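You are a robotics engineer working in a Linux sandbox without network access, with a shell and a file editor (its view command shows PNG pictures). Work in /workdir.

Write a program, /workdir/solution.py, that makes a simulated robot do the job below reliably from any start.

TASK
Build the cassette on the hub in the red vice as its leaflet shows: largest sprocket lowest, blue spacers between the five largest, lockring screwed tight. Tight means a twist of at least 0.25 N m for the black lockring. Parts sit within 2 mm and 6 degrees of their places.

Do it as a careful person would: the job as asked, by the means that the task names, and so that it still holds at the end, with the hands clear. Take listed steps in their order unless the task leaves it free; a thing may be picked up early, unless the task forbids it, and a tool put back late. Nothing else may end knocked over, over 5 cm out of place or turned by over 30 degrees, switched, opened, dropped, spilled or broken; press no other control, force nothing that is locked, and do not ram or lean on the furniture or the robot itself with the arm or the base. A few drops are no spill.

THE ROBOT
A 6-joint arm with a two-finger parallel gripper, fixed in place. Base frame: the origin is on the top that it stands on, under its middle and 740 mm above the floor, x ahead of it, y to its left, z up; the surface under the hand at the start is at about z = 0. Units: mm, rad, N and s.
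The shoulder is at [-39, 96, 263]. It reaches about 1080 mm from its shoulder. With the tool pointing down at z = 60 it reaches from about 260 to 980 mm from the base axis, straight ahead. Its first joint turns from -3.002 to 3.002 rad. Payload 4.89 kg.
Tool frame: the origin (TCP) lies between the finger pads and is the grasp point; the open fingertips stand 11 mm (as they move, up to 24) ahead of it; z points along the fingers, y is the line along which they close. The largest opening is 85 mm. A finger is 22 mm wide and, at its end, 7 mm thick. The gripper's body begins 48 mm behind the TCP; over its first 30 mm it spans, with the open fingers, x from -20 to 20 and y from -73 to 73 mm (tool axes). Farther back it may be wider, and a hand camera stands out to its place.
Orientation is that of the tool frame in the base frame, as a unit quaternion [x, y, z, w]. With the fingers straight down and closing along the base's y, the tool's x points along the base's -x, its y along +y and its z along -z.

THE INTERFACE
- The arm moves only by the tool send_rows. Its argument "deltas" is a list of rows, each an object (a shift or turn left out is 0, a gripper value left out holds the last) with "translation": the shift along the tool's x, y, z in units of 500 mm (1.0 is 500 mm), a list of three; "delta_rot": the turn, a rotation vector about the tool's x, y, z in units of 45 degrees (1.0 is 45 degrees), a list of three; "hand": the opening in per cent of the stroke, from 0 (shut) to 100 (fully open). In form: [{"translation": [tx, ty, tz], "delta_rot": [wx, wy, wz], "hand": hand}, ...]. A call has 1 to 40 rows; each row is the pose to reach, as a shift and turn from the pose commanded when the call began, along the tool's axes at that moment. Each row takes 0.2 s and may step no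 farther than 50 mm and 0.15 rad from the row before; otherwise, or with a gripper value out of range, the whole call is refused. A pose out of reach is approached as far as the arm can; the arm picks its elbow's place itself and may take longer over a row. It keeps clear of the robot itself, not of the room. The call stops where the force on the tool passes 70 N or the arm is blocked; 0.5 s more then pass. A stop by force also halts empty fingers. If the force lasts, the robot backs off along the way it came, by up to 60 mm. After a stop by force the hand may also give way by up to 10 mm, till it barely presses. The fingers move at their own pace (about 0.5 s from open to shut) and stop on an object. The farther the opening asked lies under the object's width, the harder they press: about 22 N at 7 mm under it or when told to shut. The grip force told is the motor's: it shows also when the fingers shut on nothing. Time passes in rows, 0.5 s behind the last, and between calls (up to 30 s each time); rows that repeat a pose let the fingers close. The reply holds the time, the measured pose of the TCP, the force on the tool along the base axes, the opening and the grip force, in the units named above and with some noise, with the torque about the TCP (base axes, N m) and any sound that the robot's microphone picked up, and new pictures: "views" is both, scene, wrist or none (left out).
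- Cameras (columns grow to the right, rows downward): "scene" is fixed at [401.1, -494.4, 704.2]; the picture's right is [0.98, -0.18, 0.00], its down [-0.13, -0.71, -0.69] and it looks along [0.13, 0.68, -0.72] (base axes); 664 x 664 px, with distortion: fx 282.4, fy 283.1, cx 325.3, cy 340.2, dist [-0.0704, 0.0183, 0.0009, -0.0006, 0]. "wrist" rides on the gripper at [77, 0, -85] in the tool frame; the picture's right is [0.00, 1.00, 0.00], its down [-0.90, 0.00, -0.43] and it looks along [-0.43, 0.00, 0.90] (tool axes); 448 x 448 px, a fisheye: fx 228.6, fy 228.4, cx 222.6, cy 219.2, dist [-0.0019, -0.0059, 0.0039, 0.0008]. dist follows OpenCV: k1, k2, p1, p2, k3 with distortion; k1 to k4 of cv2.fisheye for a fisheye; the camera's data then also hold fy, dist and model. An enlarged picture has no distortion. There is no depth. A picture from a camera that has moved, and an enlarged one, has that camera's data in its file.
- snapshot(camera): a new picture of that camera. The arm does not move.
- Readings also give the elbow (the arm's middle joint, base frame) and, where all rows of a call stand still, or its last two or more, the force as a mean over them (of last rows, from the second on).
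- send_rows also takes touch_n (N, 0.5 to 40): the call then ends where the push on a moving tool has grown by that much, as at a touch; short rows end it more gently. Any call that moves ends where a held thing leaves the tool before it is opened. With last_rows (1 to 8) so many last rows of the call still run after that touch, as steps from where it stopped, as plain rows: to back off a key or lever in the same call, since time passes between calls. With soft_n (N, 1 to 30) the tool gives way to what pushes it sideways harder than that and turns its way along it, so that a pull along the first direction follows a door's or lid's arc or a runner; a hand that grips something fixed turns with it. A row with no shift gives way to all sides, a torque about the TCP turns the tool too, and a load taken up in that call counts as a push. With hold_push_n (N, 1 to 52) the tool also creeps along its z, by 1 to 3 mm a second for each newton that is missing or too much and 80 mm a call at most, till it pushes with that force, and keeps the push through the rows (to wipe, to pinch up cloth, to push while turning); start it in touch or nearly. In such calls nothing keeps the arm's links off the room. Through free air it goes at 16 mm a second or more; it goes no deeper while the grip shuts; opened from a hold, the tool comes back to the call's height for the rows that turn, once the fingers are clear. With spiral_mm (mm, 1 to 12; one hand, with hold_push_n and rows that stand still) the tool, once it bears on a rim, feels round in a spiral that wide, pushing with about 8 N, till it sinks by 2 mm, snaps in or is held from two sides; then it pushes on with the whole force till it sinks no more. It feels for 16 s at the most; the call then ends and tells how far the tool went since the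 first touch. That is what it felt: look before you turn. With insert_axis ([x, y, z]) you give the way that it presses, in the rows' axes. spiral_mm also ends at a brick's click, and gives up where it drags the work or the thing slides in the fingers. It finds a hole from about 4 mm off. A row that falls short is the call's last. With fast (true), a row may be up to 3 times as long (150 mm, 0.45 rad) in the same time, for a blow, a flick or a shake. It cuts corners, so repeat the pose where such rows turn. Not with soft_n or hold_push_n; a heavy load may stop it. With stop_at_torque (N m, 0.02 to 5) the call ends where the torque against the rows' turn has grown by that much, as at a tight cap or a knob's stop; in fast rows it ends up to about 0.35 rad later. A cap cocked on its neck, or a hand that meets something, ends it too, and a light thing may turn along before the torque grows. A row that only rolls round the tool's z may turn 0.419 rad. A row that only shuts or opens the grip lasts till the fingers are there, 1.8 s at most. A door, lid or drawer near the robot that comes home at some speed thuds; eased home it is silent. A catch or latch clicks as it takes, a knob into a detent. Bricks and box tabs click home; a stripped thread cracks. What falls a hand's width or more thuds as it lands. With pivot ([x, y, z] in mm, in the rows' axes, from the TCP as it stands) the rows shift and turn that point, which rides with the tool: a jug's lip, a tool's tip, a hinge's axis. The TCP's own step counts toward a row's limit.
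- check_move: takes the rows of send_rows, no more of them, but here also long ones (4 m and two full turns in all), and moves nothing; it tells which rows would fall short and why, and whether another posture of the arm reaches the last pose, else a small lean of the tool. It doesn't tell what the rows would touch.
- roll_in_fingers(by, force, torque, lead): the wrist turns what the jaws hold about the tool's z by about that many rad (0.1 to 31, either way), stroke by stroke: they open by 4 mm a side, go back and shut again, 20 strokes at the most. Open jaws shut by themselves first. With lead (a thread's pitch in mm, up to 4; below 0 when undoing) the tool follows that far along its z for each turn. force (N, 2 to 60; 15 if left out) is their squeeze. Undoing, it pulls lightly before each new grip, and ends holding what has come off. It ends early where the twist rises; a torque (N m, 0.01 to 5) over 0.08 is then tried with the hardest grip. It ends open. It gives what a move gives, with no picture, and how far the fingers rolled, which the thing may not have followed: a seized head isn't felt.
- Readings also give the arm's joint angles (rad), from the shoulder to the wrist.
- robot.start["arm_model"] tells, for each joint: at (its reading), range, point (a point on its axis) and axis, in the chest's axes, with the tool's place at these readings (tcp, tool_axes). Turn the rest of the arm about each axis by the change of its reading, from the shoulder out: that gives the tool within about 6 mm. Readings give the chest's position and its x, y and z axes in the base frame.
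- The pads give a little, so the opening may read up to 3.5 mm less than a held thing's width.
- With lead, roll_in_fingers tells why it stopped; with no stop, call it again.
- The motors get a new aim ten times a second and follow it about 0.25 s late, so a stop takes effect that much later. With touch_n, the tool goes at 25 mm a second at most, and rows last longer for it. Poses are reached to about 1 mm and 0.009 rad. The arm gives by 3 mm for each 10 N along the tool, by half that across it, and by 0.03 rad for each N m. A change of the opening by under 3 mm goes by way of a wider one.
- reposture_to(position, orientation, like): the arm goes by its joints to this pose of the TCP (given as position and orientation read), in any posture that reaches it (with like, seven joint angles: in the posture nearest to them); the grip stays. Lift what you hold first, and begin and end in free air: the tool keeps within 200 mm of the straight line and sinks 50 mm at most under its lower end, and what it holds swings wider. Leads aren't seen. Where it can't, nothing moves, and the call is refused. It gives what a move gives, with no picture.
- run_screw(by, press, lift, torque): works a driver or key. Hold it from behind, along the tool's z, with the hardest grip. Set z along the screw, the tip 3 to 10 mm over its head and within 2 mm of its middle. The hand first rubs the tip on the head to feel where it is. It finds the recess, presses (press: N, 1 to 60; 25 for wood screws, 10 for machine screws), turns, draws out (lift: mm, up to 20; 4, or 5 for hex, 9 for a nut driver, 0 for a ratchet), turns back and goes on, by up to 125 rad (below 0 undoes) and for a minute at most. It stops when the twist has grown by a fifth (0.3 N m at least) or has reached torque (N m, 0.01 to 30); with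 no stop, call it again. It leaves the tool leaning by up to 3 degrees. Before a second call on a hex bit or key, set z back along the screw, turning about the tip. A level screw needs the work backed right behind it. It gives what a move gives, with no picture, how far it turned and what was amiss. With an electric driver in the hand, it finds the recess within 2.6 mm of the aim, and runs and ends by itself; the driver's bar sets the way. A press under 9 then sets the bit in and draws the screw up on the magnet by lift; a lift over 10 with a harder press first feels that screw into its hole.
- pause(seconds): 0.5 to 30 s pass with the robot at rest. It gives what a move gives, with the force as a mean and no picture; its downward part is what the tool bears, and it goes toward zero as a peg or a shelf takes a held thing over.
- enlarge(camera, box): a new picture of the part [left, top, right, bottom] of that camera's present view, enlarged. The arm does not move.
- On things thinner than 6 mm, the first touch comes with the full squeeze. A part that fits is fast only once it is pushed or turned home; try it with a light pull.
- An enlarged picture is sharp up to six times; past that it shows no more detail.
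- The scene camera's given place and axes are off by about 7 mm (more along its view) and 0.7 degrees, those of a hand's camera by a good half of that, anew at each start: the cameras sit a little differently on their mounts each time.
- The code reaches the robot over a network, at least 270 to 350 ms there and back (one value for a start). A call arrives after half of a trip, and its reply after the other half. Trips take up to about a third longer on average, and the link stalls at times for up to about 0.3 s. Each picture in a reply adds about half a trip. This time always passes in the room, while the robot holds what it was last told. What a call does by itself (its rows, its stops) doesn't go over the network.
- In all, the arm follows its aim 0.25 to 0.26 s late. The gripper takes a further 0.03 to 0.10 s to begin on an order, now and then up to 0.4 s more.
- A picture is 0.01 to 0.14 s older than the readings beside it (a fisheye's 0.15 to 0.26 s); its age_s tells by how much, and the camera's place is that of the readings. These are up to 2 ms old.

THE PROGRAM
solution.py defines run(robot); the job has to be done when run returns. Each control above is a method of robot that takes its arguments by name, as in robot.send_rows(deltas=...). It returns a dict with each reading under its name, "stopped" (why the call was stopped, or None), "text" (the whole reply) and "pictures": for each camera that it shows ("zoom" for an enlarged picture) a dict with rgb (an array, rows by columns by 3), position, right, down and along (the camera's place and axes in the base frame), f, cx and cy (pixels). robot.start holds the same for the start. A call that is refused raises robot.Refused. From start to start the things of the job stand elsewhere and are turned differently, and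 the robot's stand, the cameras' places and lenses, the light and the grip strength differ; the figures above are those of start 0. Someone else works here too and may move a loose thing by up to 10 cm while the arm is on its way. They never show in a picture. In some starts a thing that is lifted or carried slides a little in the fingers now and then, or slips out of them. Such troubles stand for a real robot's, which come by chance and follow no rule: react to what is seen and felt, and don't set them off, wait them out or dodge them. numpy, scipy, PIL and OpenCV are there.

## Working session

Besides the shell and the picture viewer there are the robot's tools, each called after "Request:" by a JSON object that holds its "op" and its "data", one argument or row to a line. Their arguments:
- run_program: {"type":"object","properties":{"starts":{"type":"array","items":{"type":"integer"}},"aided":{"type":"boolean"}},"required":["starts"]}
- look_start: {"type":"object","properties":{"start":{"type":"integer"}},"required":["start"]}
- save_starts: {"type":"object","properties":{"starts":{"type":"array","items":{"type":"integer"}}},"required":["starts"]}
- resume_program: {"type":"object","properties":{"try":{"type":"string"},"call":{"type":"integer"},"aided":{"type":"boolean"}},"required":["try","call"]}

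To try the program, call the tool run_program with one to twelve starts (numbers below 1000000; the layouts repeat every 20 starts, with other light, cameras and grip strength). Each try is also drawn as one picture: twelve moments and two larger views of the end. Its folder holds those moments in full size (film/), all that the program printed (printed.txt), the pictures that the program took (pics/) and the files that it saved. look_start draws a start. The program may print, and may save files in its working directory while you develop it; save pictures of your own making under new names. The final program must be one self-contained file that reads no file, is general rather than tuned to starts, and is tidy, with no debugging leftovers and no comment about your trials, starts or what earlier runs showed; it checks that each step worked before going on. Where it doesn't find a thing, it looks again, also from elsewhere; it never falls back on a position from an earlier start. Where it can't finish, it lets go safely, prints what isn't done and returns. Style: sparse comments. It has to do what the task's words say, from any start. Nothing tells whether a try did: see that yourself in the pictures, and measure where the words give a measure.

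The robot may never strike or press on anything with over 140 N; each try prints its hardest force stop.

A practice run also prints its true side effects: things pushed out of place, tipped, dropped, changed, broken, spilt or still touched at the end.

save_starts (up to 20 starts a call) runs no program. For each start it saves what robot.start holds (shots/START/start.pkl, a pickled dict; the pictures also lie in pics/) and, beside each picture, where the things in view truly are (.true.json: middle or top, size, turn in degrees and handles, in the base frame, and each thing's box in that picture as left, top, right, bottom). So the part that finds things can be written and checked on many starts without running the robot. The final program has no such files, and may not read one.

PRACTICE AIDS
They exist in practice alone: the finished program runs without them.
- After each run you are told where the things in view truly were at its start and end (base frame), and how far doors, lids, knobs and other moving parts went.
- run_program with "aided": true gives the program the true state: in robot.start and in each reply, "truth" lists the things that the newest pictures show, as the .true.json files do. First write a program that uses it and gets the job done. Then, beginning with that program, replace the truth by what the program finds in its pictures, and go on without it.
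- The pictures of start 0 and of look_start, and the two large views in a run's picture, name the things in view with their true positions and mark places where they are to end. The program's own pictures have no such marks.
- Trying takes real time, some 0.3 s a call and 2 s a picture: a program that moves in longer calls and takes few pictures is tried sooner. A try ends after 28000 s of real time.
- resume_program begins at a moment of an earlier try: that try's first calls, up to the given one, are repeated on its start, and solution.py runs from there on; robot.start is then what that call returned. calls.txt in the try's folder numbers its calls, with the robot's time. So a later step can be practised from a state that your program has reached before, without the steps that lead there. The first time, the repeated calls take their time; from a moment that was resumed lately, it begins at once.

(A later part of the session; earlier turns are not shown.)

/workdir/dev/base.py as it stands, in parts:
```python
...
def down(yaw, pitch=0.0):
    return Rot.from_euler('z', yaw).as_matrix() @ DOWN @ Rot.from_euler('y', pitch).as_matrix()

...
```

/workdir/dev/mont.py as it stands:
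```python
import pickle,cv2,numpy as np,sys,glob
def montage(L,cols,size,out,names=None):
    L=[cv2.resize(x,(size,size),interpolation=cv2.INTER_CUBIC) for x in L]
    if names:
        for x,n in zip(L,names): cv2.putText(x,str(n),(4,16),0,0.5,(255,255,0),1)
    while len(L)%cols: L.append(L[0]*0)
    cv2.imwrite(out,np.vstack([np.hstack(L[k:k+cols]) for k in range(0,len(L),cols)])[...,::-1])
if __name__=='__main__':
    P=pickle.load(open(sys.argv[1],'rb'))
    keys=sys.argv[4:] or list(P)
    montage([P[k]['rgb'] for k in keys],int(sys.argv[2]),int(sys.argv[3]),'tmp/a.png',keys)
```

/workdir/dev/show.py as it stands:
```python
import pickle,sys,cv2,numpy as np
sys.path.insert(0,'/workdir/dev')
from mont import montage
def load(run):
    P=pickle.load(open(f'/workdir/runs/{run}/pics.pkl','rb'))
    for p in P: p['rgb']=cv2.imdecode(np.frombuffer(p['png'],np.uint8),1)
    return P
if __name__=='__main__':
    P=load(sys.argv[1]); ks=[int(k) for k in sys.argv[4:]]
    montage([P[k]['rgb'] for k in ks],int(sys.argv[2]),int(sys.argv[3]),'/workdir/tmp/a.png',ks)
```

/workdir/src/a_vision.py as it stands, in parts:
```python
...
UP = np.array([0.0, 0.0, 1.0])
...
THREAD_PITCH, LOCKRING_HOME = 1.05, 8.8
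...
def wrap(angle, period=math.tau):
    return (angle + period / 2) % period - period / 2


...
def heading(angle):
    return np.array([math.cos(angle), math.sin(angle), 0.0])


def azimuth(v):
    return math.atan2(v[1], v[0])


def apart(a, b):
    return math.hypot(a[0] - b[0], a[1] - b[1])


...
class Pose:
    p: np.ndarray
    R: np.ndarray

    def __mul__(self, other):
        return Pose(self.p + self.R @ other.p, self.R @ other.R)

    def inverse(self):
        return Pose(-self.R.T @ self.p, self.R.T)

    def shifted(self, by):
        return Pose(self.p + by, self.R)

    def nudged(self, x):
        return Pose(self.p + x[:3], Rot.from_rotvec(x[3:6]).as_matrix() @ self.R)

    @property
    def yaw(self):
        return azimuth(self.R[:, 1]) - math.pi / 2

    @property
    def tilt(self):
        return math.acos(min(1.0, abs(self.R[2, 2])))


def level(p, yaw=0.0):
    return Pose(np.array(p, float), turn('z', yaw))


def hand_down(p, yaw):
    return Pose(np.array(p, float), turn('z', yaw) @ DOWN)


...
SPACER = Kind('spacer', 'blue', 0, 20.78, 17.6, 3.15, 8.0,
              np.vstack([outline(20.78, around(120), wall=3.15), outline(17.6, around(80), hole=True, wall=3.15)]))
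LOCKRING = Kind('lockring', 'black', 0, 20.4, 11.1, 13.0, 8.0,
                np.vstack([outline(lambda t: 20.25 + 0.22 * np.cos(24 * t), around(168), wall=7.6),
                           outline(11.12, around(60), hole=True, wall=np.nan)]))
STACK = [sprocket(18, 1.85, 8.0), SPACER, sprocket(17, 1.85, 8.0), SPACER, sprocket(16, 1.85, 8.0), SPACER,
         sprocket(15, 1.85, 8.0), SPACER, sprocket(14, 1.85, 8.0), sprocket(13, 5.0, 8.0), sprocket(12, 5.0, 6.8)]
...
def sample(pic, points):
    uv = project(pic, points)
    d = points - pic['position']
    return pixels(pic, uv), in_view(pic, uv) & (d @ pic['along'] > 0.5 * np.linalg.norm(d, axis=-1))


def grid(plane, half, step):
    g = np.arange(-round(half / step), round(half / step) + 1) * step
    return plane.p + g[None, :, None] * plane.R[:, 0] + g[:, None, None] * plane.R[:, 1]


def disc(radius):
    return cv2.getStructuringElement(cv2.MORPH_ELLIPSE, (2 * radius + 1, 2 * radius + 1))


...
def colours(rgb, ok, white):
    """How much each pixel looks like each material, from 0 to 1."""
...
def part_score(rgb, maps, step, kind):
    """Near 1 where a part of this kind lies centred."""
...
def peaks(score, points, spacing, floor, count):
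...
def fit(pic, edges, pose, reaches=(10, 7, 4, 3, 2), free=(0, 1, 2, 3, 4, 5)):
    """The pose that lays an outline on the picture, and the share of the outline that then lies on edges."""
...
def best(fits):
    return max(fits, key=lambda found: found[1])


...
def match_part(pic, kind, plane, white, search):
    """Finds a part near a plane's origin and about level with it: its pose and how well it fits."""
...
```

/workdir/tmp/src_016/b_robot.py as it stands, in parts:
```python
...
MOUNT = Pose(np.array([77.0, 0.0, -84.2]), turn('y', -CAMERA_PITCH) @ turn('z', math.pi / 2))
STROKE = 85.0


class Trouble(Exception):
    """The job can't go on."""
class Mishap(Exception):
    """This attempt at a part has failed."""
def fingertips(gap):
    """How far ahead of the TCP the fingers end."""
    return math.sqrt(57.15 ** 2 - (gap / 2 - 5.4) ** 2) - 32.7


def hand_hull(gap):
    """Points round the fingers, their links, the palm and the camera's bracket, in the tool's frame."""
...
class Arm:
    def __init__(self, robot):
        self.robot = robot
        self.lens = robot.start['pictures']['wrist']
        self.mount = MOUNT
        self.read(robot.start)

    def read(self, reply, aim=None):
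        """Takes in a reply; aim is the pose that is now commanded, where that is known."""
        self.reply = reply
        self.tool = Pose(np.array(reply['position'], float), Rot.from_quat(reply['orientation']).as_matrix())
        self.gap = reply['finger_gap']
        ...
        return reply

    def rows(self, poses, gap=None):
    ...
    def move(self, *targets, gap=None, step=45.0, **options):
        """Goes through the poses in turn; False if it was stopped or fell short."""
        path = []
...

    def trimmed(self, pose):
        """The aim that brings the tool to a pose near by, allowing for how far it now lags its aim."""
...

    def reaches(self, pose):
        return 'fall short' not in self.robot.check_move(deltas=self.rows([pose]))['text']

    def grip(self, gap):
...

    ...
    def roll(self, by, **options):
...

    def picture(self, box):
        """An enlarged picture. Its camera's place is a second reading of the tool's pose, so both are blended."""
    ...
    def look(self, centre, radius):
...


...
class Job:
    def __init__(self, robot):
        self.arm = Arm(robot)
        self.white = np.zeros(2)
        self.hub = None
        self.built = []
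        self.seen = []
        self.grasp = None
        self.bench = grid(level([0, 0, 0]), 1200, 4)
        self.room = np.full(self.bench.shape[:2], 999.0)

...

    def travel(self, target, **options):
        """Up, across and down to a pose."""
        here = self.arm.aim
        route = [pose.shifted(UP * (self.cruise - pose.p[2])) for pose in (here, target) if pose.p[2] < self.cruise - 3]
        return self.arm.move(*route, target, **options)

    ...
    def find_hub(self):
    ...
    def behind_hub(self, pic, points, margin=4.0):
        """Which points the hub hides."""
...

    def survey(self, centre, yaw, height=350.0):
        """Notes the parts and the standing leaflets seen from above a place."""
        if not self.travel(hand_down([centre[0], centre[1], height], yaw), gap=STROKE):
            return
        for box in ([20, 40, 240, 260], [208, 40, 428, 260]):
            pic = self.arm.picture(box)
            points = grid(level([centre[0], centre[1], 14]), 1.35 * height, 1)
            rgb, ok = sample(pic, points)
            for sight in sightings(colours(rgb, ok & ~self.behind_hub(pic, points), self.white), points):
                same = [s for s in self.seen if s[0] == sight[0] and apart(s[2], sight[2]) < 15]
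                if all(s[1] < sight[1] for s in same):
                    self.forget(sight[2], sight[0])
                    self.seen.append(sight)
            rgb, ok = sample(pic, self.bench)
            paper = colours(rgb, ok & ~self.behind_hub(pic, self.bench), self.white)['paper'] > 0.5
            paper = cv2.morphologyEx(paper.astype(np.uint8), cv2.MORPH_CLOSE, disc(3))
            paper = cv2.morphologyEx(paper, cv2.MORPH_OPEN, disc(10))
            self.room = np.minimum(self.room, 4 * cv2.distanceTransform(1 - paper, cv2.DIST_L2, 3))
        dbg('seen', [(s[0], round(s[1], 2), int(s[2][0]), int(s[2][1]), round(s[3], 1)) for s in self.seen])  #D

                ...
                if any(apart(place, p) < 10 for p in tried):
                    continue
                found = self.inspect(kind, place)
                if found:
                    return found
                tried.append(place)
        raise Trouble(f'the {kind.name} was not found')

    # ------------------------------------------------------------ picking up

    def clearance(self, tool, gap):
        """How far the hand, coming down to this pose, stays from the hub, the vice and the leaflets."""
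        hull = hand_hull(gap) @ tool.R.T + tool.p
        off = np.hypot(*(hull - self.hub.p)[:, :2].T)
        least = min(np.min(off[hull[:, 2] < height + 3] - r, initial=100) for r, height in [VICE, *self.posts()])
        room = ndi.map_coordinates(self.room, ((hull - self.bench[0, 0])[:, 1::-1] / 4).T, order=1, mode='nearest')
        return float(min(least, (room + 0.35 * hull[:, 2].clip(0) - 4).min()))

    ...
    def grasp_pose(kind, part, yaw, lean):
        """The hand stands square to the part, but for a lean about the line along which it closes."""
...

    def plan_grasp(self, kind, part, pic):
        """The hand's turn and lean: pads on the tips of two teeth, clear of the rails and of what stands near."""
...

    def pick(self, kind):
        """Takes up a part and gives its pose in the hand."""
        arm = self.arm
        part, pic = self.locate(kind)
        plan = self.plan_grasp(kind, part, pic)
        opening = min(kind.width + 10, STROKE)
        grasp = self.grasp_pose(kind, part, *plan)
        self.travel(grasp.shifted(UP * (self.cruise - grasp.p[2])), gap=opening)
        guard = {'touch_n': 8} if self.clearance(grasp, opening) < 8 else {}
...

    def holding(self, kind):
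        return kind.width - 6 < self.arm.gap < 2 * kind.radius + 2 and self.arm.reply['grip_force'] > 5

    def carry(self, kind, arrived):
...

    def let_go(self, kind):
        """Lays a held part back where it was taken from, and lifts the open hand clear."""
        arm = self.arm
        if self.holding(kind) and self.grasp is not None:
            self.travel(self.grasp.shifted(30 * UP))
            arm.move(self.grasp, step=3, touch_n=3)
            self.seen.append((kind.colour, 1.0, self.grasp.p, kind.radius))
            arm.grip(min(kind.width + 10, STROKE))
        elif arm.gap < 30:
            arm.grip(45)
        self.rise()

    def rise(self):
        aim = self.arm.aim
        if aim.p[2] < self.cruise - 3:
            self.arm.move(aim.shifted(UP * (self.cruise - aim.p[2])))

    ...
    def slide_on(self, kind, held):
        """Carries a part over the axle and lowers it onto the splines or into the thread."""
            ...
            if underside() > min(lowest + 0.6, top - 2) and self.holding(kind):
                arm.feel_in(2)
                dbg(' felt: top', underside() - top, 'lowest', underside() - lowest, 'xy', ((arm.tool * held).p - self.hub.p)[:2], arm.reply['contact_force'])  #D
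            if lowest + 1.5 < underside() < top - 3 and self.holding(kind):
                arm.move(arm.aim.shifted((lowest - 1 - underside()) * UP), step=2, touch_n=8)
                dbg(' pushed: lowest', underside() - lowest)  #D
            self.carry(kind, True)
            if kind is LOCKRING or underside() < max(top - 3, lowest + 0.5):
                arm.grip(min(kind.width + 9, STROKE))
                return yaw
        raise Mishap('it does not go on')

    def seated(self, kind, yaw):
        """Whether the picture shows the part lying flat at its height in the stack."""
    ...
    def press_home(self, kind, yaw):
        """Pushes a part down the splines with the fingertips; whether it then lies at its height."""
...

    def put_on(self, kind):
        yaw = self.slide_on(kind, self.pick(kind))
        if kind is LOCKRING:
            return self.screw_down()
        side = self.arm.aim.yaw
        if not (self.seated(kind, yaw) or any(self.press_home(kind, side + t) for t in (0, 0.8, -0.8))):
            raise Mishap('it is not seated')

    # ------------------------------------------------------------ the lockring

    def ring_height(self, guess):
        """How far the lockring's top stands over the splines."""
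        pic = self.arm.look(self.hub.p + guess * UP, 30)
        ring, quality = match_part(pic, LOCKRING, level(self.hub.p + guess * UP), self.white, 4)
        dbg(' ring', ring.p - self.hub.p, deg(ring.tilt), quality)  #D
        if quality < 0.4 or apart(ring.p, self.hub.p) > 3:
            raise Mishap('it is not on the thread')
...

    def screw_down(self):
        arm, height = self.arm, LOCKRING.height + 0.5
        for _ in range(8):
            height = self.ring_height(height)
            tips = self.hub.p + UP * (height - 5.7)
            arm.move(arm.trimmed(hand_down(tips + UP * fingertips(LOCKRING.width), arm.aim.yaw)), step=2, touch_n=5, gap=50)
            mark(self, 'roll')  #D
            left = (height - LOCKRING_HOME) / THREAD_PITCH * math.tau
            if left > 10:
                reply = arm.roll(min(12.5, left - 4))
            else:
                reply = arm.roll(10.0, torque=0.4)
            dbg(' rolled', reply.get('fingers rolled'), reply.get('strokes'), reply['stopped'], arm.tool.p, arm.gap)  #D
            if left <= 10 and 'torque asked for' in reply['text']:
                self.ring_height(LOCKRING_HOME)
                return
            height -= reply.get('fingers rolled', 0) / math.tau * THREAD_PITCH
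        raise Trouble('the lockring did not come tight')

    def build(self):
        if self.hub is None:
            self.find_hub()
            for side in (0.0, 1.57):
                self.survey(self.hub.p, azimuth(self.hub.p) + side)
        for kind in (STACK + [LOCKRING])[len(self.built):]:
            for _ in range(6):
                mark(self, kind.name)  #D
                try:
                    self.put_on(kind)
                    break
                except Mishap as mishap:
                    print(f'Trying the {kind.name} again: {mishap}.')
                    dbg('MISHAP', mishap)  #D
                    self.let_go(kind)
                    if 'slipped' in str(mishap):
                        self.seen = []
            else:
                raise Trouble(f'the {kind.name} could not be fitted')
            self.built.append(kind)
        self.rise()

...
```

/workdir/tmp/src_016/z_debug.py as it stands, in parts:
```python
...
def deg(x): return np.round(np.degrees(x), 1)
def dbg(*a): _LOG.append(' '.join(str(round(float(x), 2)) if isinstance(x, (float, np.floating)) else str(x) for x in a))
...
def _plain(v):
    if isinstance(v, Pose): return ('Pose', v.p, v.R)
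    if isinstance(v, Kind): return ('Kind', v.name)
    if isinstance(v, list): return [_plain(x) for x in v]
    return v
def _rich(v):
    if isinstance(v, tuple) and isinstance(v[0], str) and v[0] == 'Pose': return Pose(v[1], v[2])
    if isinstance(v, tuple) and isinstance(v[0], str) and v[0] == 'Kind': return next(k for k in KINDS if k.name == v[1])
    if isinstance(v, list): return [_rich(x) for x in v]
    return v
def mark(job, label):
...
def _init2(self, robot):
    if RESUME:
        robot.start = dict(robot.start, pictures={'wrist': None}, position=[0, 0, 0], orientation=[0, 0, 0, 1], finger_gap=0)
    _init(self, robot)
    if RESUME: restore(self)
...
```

```bash
cd /workdir && python3 - <<'EOF'
s=open('src/b_robot.py').read()
def sub(a,b,new):
    global s
    i=s.index(a); j=s.index(b,i) if b else len(s)
    s=s[:i]+new+s[j:]
def rep(a,b):
    global s
    assert s.count(a)==1,(a,s.count(a))
    s=s.replace(a,b)
rep("STROKE = 85.0\n","STROKE = 85.0\nNEAREST = 285.0  # any nearer to its first joint, and the arm leans back into the room behind it\n")
rep("""        self.mount = MOUNT
        self.read(robot.start)
""","""        self.foot = np.array(robot.start['arm_model']['point'][0])
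        self.mount = MOUNT
        self.read(robot.start)
""")
rep("""        return 'fall short' not in self.robot.check_move(deltas=self.rows([pose]))['text']
""","""        return (apart(pose.p, self.foot) > NEAREST - 10
                and 'fall short' not in self.robot.check_move(deltas=self.rows([pose]))['text'])
""")
rep("""        self.grasp = None
        self.bench""","""        self.taken = None
        self.bench""")
rep("""    def travel(self, target""","""    @property
    def to_do(self):
        return (STACK + [LOCKRING])[len(self.built):]

    def travel(self, target""")
sub("    def survey(","    # ------------------------------------------------------------ picking up",'''    def survey(self, side):
        """Notes the parts and the standing leaflets seen from high over the hub, with the hand turned aside."""
        centre = self.hub.p * [1, 1, 0]
        self.travel(hand_down(centre + 350 * UP, azimuth(centre) + side), gap=STROKE)
        points = grid(level(centre + 16 * UP), 470, 1)
        workable = np.linalg.norm((points - self.arm.foot)[..., :2], axis=-1) > NEAREST
        for box in ([20, 40, 240, 260], [208, 40, 428, 260]):
            pic = self.arm.picture(box)
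            rgb, ok = sample(pic, points)
            ok &= ~self.behind_hub(pic, points)
            maps = colours(rgb, ok, self.white)
            for kind in dict.fromkeys(self.to_do):
                for score, place in peaks(part_score(rgb, maps, 1, kind) * (ok & workable), points, 20, 0.4, 6):
                    self.seen.append((kind, score, place))
            rgb, ok = sample(pic, self.bench)
            paper = colours(rgb, ok & ~self.behind_hub(pic, self.bench), self.white)['paper'] > 0.5
            paper = cv2.morphologyEx(paper.astype(np.uint8), cv2.MORPH_CLOSE, disc(3))
            paper = cv2.morphologyEx(paper, cv2.MORPH_OPEN, disc(10))
            self.room = np.minimum(self.room, 4 * cv2.distanceTransform(1 - paper, cv2.DIST_L2, 3).clip(0, 250))
        dbg('seen', [(k.name[:2], [(int(p[0]), int(p[1])) for p in self.likely(k)[:4 if k is SPACER else 2]]) for k in dict.fromkeys(self.to_do)])  #D

    def likely(self, kind):
        """Where this part may lie, the best place first. Among dark rings, nearness to the hub counts too."""
        def doubt(sighting):
            return apart(sighting[2], self.hub.p) / (500 if kind is LOCKRING else 5000) - sighting[1]
        places = []
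        for _, _, place in sorted((s for s in self.seen if s[0] is kind), key=doubt):
            if all(apart(place, other) > 20 for other in places):
                places.append(place)
        return places

    def refit(self, pic, kind, guess, search):
        """A part's pose near a close guess, and how well it fits."""
        found = fit(pic, kind.edges, guess, (8, 5, 3, 2))
        if found[1] < (0.75 if kind.teeth else 0.6):
            found = best([found, match_part(pic, kind, guess, self.white, search)])
        return found

    def inspect(self, kind, place, heights, view=0):
        """A closer look from above for a part with its top near these heights: its pose and the picture, or None."""
        def hub_in_the_way(yaw):
            return -round(min(apart(place - 45 * heading(yaw), self.hub.p), 110))
        yaw = sorted((azimuth(place) + side for side in (0, 1.3, -1.3, 2.4, -2.4)), key=hub_in_the_way)[view]
        self.travel(hand_down([place[0], place[1], self.cruise], yaw), gap=STROKE)
        guesses = [level([place[0], place[1], z]) for z in heights]
        pic = self.arm.look(guesses[0].p, kind.radius + 22)
        pose, quality = best(match_part(pic, kind, guess, self.white, 18) for guess in guesses)
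        dbg(' inspect', kind.name, pose.p, deg(pose.yaw), deg(pose.tilt), quality)  #D
        if quality > (0.56 if kind is LOCKRING else 0.46) and min(heights) - 8 < pose.p[2] < max(heights) + 20:
            return pose, pic
        return None

    def locate(self, kind):
        for attempt, sides in enumerate([(), (0.0, 1.57), (-0.8, 0.8), (-1.57, 2.4)]):
            if sides:
                self.seen = []
            for side in sides:
                self.survey(side)
            for place in self.likely(kind)[:attempt + 1]:
                found = self.inspect(kind, place, (kind.rest, kind.height + 3), max(attempt - 1, 0))
                if found:
                    return found
        raise Trouble(f'the {kind.name} was not found')

''')
rep('''        hull = hand_hull(gap) @ tool.R.T + tool.p
''','''        if apart(tool.p, self.hub.p) < 25:
            return 20.0
        hull = hand_hull(gap) @ tool.R.T + tool.p
''')
sub("    def pick(","    def holding(",'''    def straddle(self, kind, part, grasp):
        """Brings the open fingers down on both sides of a part."""
        arm = self.arm
        # The fingers reach farther as they shut, so close to the ground the open ones first feel for it.
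        low = part.p[2] < kind.rest - 3 or part.tilt > 0.07
        opening = min(kind.width + (6 if low else 10), STROKE)
        growth = fingertips(kind.width) - fingertips(opening)
        arm.move(grasp.shifted(9 * UP), step=5, touch_n=4, gap=opening)
        for _ in range(3):
            reached = arm.move(arm.trimmed(grasp.shifted(-growth * low * UP)), step=2, touch_n=4)
            miss = grasp.R.T @ (arm.tool.p - grasp.p)
            if low or not reached or (abs(miss[2]) < 0.7 and abs(miss).max() < 1.6):
                break
        dbg(' down', miss, reached)  #D
        if not reached and miss[2] + kind.bite - growth < 0.8:
            raise Mishap('the fingers do not get down beside it')
        if low or not reached:
            arm.move(arm.aim.shifted(growth * UP), step=2)

    def pick(self, kind, part, pic):
        """Takes up a part and gives its pose in the hand."""
        arm = self.arm
        plan = self.plan_grasp(kind, part, pic)
        opening = min(kind.width + 10, STROKE)
        grasp = self.grasp_pose(kind, part, *plan)
        self.travel(grasp.shifted(UP * (self.cruise - grasp.p[2])), gap=opening)
        guard = {'touch_n': 8} if self.clearance(grasp, opening) < 8 else {}
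        if not arm.move(grasp.shifted(25 * UP), **guard):
            raise Mishap('the way to it is blocked')
        seen, quality = self.refit(arm.look(part.p, kind.radius + 8), kind, part, 6)
        dbg(' again', seen.p, deg(seen.yaw), deg(seen.tilt), quality)  #D
        if quality < 0.4 or (kind.teeth and abs(wrap(seen.yaw - part.yaw, math.tau / kind.teeth)) > 0.06):
            raise Mishap('it has moved')
        self.straddle(kind, seen, self.grasp_pose(kind, seen, *plan))
        arm.grip(0)
        dbg(' gripped', arm.gap, kind.width, arm.reply['grip_force'], (arm.tool.inverse() * seen).p, arm.reply['contact_force'])  #D
        if not self.holding(kind):
            arm.grip(opening)
            raise Mishap('the grip missed')
        self.taken = arm.aim
        self.seen = [s for s in self.seen if apart(s[2], part.p) > 20]
        held = arm.tool.inverse() * seen
        held.p[1] = 0.0
        self.carry(kind, arm.move(arm.aim.shifted(12 * UP), step=4))
        return held

''')
sub("    def let_go(","    def rise(",'''    def let_go(self, kind):
        """Lays a held part back where it was taken from, and lifts the open hand clear."""
        arm = self.arm
        if self.taken is not None and self.holding(kind):
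            self.travel(self.taken.shifted(30 * UP))
            arm.move(self.taken, step=3, touch_n=3)
            self.seen.append((kind, 1.0, self.taken.p))
        if arm.gap < kind.width + 4:
            arm.grip(min(kind.width + 10, STROKE))
        self.taken = None
        self.rise()

''')
sub("    def put_on(","    # ------------------------------------------------------------ the lockring",'''    def put_on(self, kind, part, pic):
        """Fits a part from wherever it lies, which after a slip may be the hub itself."""
        centred = apart(part.p, self.hub.p) < 2
        if kind is LOCKRING:
            if not centred:
                self.slide_on(kind, self.pick(kind, part, pic))
            return self.screw_down()
        if centred and self.seated(kind, part.yaw):
            return
        yaw = self.slide_on(kind, self.pick(kind, part, pic))
        side = self.arm.aim.yaw
        if not (self.seated(kind, yaw) or any(self.press_home(kind, side + t) for t in (0, 0.8, -0.8))):
            raise Mishap('it is not seated')

''')
sub("    def screw_down(",None,'''    def screw_down(self):
        """Turns the lockring in short runs, looks at its height after each, and tightens it once it is down."""
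        arm, torque = self.arm, 0.4
        height = self.ring_height(LOCKRING.height)
        for _ in range(9):
            hold = hand_down(self.hub.p + UP * (height - 5.7 + fingertips(LOCKRING.width)), arm.aim.yaw)
            arm.move(hold.shifted(3 * UP), step=8, touch_n=5, gap=52)
            arm.move(arm.trimmed(hold), step=2, touch_n=5)
            mark(self, 'roll')  #D
            left = (height - LOCKRING_HOME) / THREAD_PITCH * math.tau
            reply = arm.roll(min(12.5, left - 4)) if left > 10 else arm.roll(10.0, torque=torque)
            dbg(' rolled', reply.get('fingers rolled'), reply.get('strokes'), reply['stopped'], arm.tool.p, arm.gap)  #D
            height = self.ring_height(max(height - reply['fingers rolled'] / math.tau * THREAD_PITCH, LOCKRING_HOME))
            if reply['stopped'] and height > LOCKRING_HOME + 2:
                print('The lockring binds before it is down, so it is undone and started afresh.')
                arm.roll(-6.0)
                arm.grip(52)
                height = self.ring_height(height)
            elif left <= 10:
                if 'torque asked for' in reply['text']:
                    return
                torque = max(torque - 0.03, 0.31)
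        raise Trouble('the lockring did not come tight')

    # ------------------------------------------------------------ the whole

    def add(self, kind):
        fallen = None
        for _ in range(6):
            mark(self, kind.name)  #D
            try:
                self.put_on(kind, *(fallen or self.locate(kind)))
                self.built.append(kind)
                return
            except Mishap as mishap:
                print(f'Trying the {kind.name} again: {mishap}.')
                dbg('MISHAP', mishap)  #D
            self.let_go(kind)
            fallen = None
            if apart(self.arm.tool.p, self.hub.p) < 130:
                fallen = self.inspect(kind, self.hub.p, np.linspace(self.hub.p[2], self.stack_top, 3) + kind.height)
        raise Trouble(f'the {kind.name} could not be fitted')

    def build(self):
        if self.hub is None:  #D
            self.find_hub()  #D
        #F self.find_hub()
        while self.to_do:
            self.add(self.to_do[0])
        self.rise()


def run(robot):
    job = Job(robot)
    try:
        job.build()
        print('The cassette is built and its lockring is tight.')
    except (Trouble, robot.Refused) as trouble:
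        print(f'Stopped: {trouble}. Not fitted:', ', '.join(kind.name for kind in job.to_do))
        if job.to_do:
            job.let_go(job.to_do[0])
''')
open('src/b_robot.py','w').write(s)
d=open('src/z_debug.py').read()
d=d.replace("""    if isinstance(v, list): return [_plain(x) for x in v]
""","""    if isinstance(v, list): return [_plain(x) for x in v]
    if isinstance(v, tuple): return ('T', [_plain(x) for x in v])
""").replace("""    if isinstance(v, list): return [_rich(x) for x in v]
""","""    if isinstance(v, tuple) and isinstance(v[0], str) and v[0] == 'T': return tuple(_rich(x) for x in v[1])
    if isinstance(v, list): return [_rich(x) for x in v]
""").replace("finger_gap=0)","finger_gap=0, arm_model={'point': [[60, 0, 0]]})")
open('src/z_debug.py','w').write(d)
EOF
cat > build.sh <<'EOF'
#!/bin/bash
cd /workdir
if [ "$1" = debug ]; then cat src/a_vision.py src/b_robot.py src/z_debug.py $2 > solution.py
else cat src/a_vision.py src/b_robot.py | grep -v '#D$' | sed 's/#F //' > solution.py; fi
python3 -c "import ast;ast.parse(open('/workdir/solution.py').read())"
EOF
python3 - <<'EOF'
import pickle
st=pickle.load(open('/workdir/shots/0/start.pkl','rb'))
print(type(st['arm_model'])); print(str(st['arm_model'])[:700])
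EOF
grep -h "rolled" runs/01[456]*/log.txt | cut -d' ' -f5-12 | sed 's/\[.*//' | sort | uniq -c; python3 -m pyflakes solution.py 2>&1 | head -3
```

```text
<class 'dict'>
{'at': [0.8039, 0.00628, 0.0, 1.66086, 1.66714, 1.5708, 0.8046], 'range': [[-2.96706, 2.96706], [-1.65806, 1.95477], [0.0, 0.0], [0.03491, 2.86234], [-1.15192, 4.76475], [-2.96706, 2.96706], [-3.05433, 3.05433]], 'point': [[60.0, 0.0, 0.0], [-39.4, 95.8, 0.0], [-39.4, 95.8, 0.0], [56.8, 6.8, 425.0], [327.6, 287.7, 387.3], [236.2, 375.9, 387.3], [305.5, 447.9, 287.3]], 'axis': [[0.0, 0.0, 1.0], [-0.72, 0.694, 0.0], [0.0, 0.0, 0.0], [-0.72, 0.694, 0.0], [0.72, -0.694, 0.0], [-0.694, -0.72, 0.0001], [-0.0001, -0.0001, -1.0]], 'slides': [False, False, False, False, False, False, False], 'tcp': [305.5, 447.9, 145.3], 'tool_axes': [[-1.0, 0.0008, 0.0001], [0.0008, 1.0, -0.0001], [-0.0001, -0.0001,
      5 
     23 None 
     11 the twist at the wrist rose to the
      1 the wrist rose to the torque asked for',
python3.13: No module named pyflakes
```

```bash
cd /workdir && python3 - <<'EOF'
s=open('src/b_robot.py').read()
a="""                arm.grip(min(kind.width + 9, STROKE))
                return yaw
"""
assert a in s
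s=s.replace(a,"""                arm.grip(min(kind.width + 9, STROKE))
                self.taken = None
                return yaw
""")
open('src/b_robot.py','w').write(s)
EOF
cat runs/016_start7/log.txt | head; python3 dev/show.py 016_start7 3 400 0 1 2 3 4 5
```

```text
      [pic 0] [pic 1]
hub view [595.6  300.84 145.17] 79.4 0.8 0.39 [pic 2]
   stopped: None [220.5 356.1 421.1] [0.0, -0.6, 0.2]Traceback (most recent call last):
  File "/workdir/dev/show.py", line 10, in <module>
    montage([P[k]['rgb'] for k in ks],int(sys.argv[2]),int(sys.argv[3]),'/workdir/tmp/a.png',ks)
             ~^^^
IndexError: list index out of range
```

View /workdir/tmp/a.png

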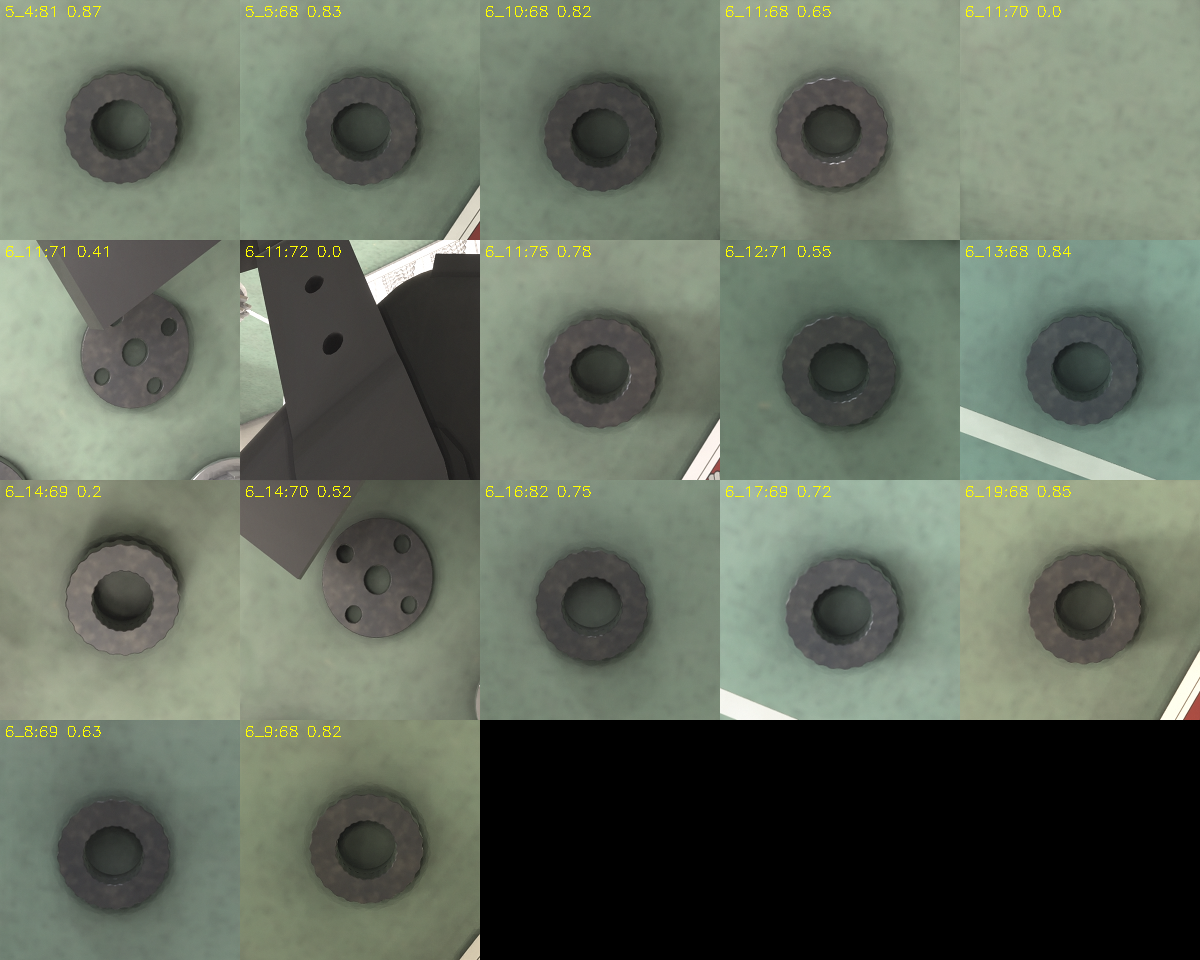

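```bash
cd /workdir && python3 - <<'EOF'
import sys; sys.path.insert(0,'dev')
from ds import *
from mont import montage
P=load('016_start7'); st=pickle.load(open('shots/7/start.pkl','rb'))
montage([P[0]['rgb'],P[1]['rgb'],st['pictures']['wrist']['rgb']],3,400,'tmp/a.png',[0,1,'w'])
EOF
```

```text
(no output)
```

View /workdir/tmp/a.png

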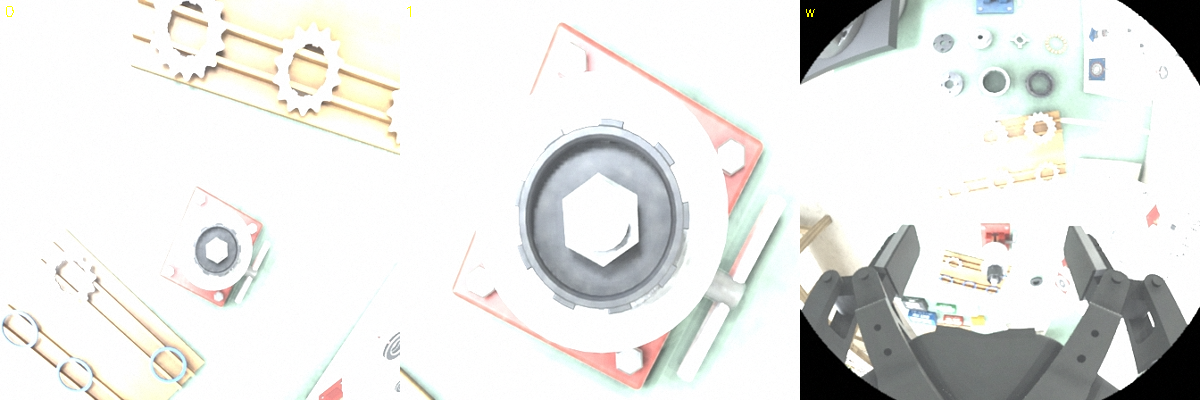

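```bash
cd /workdir && ./build.sh debug
```

```text
(no output)
```

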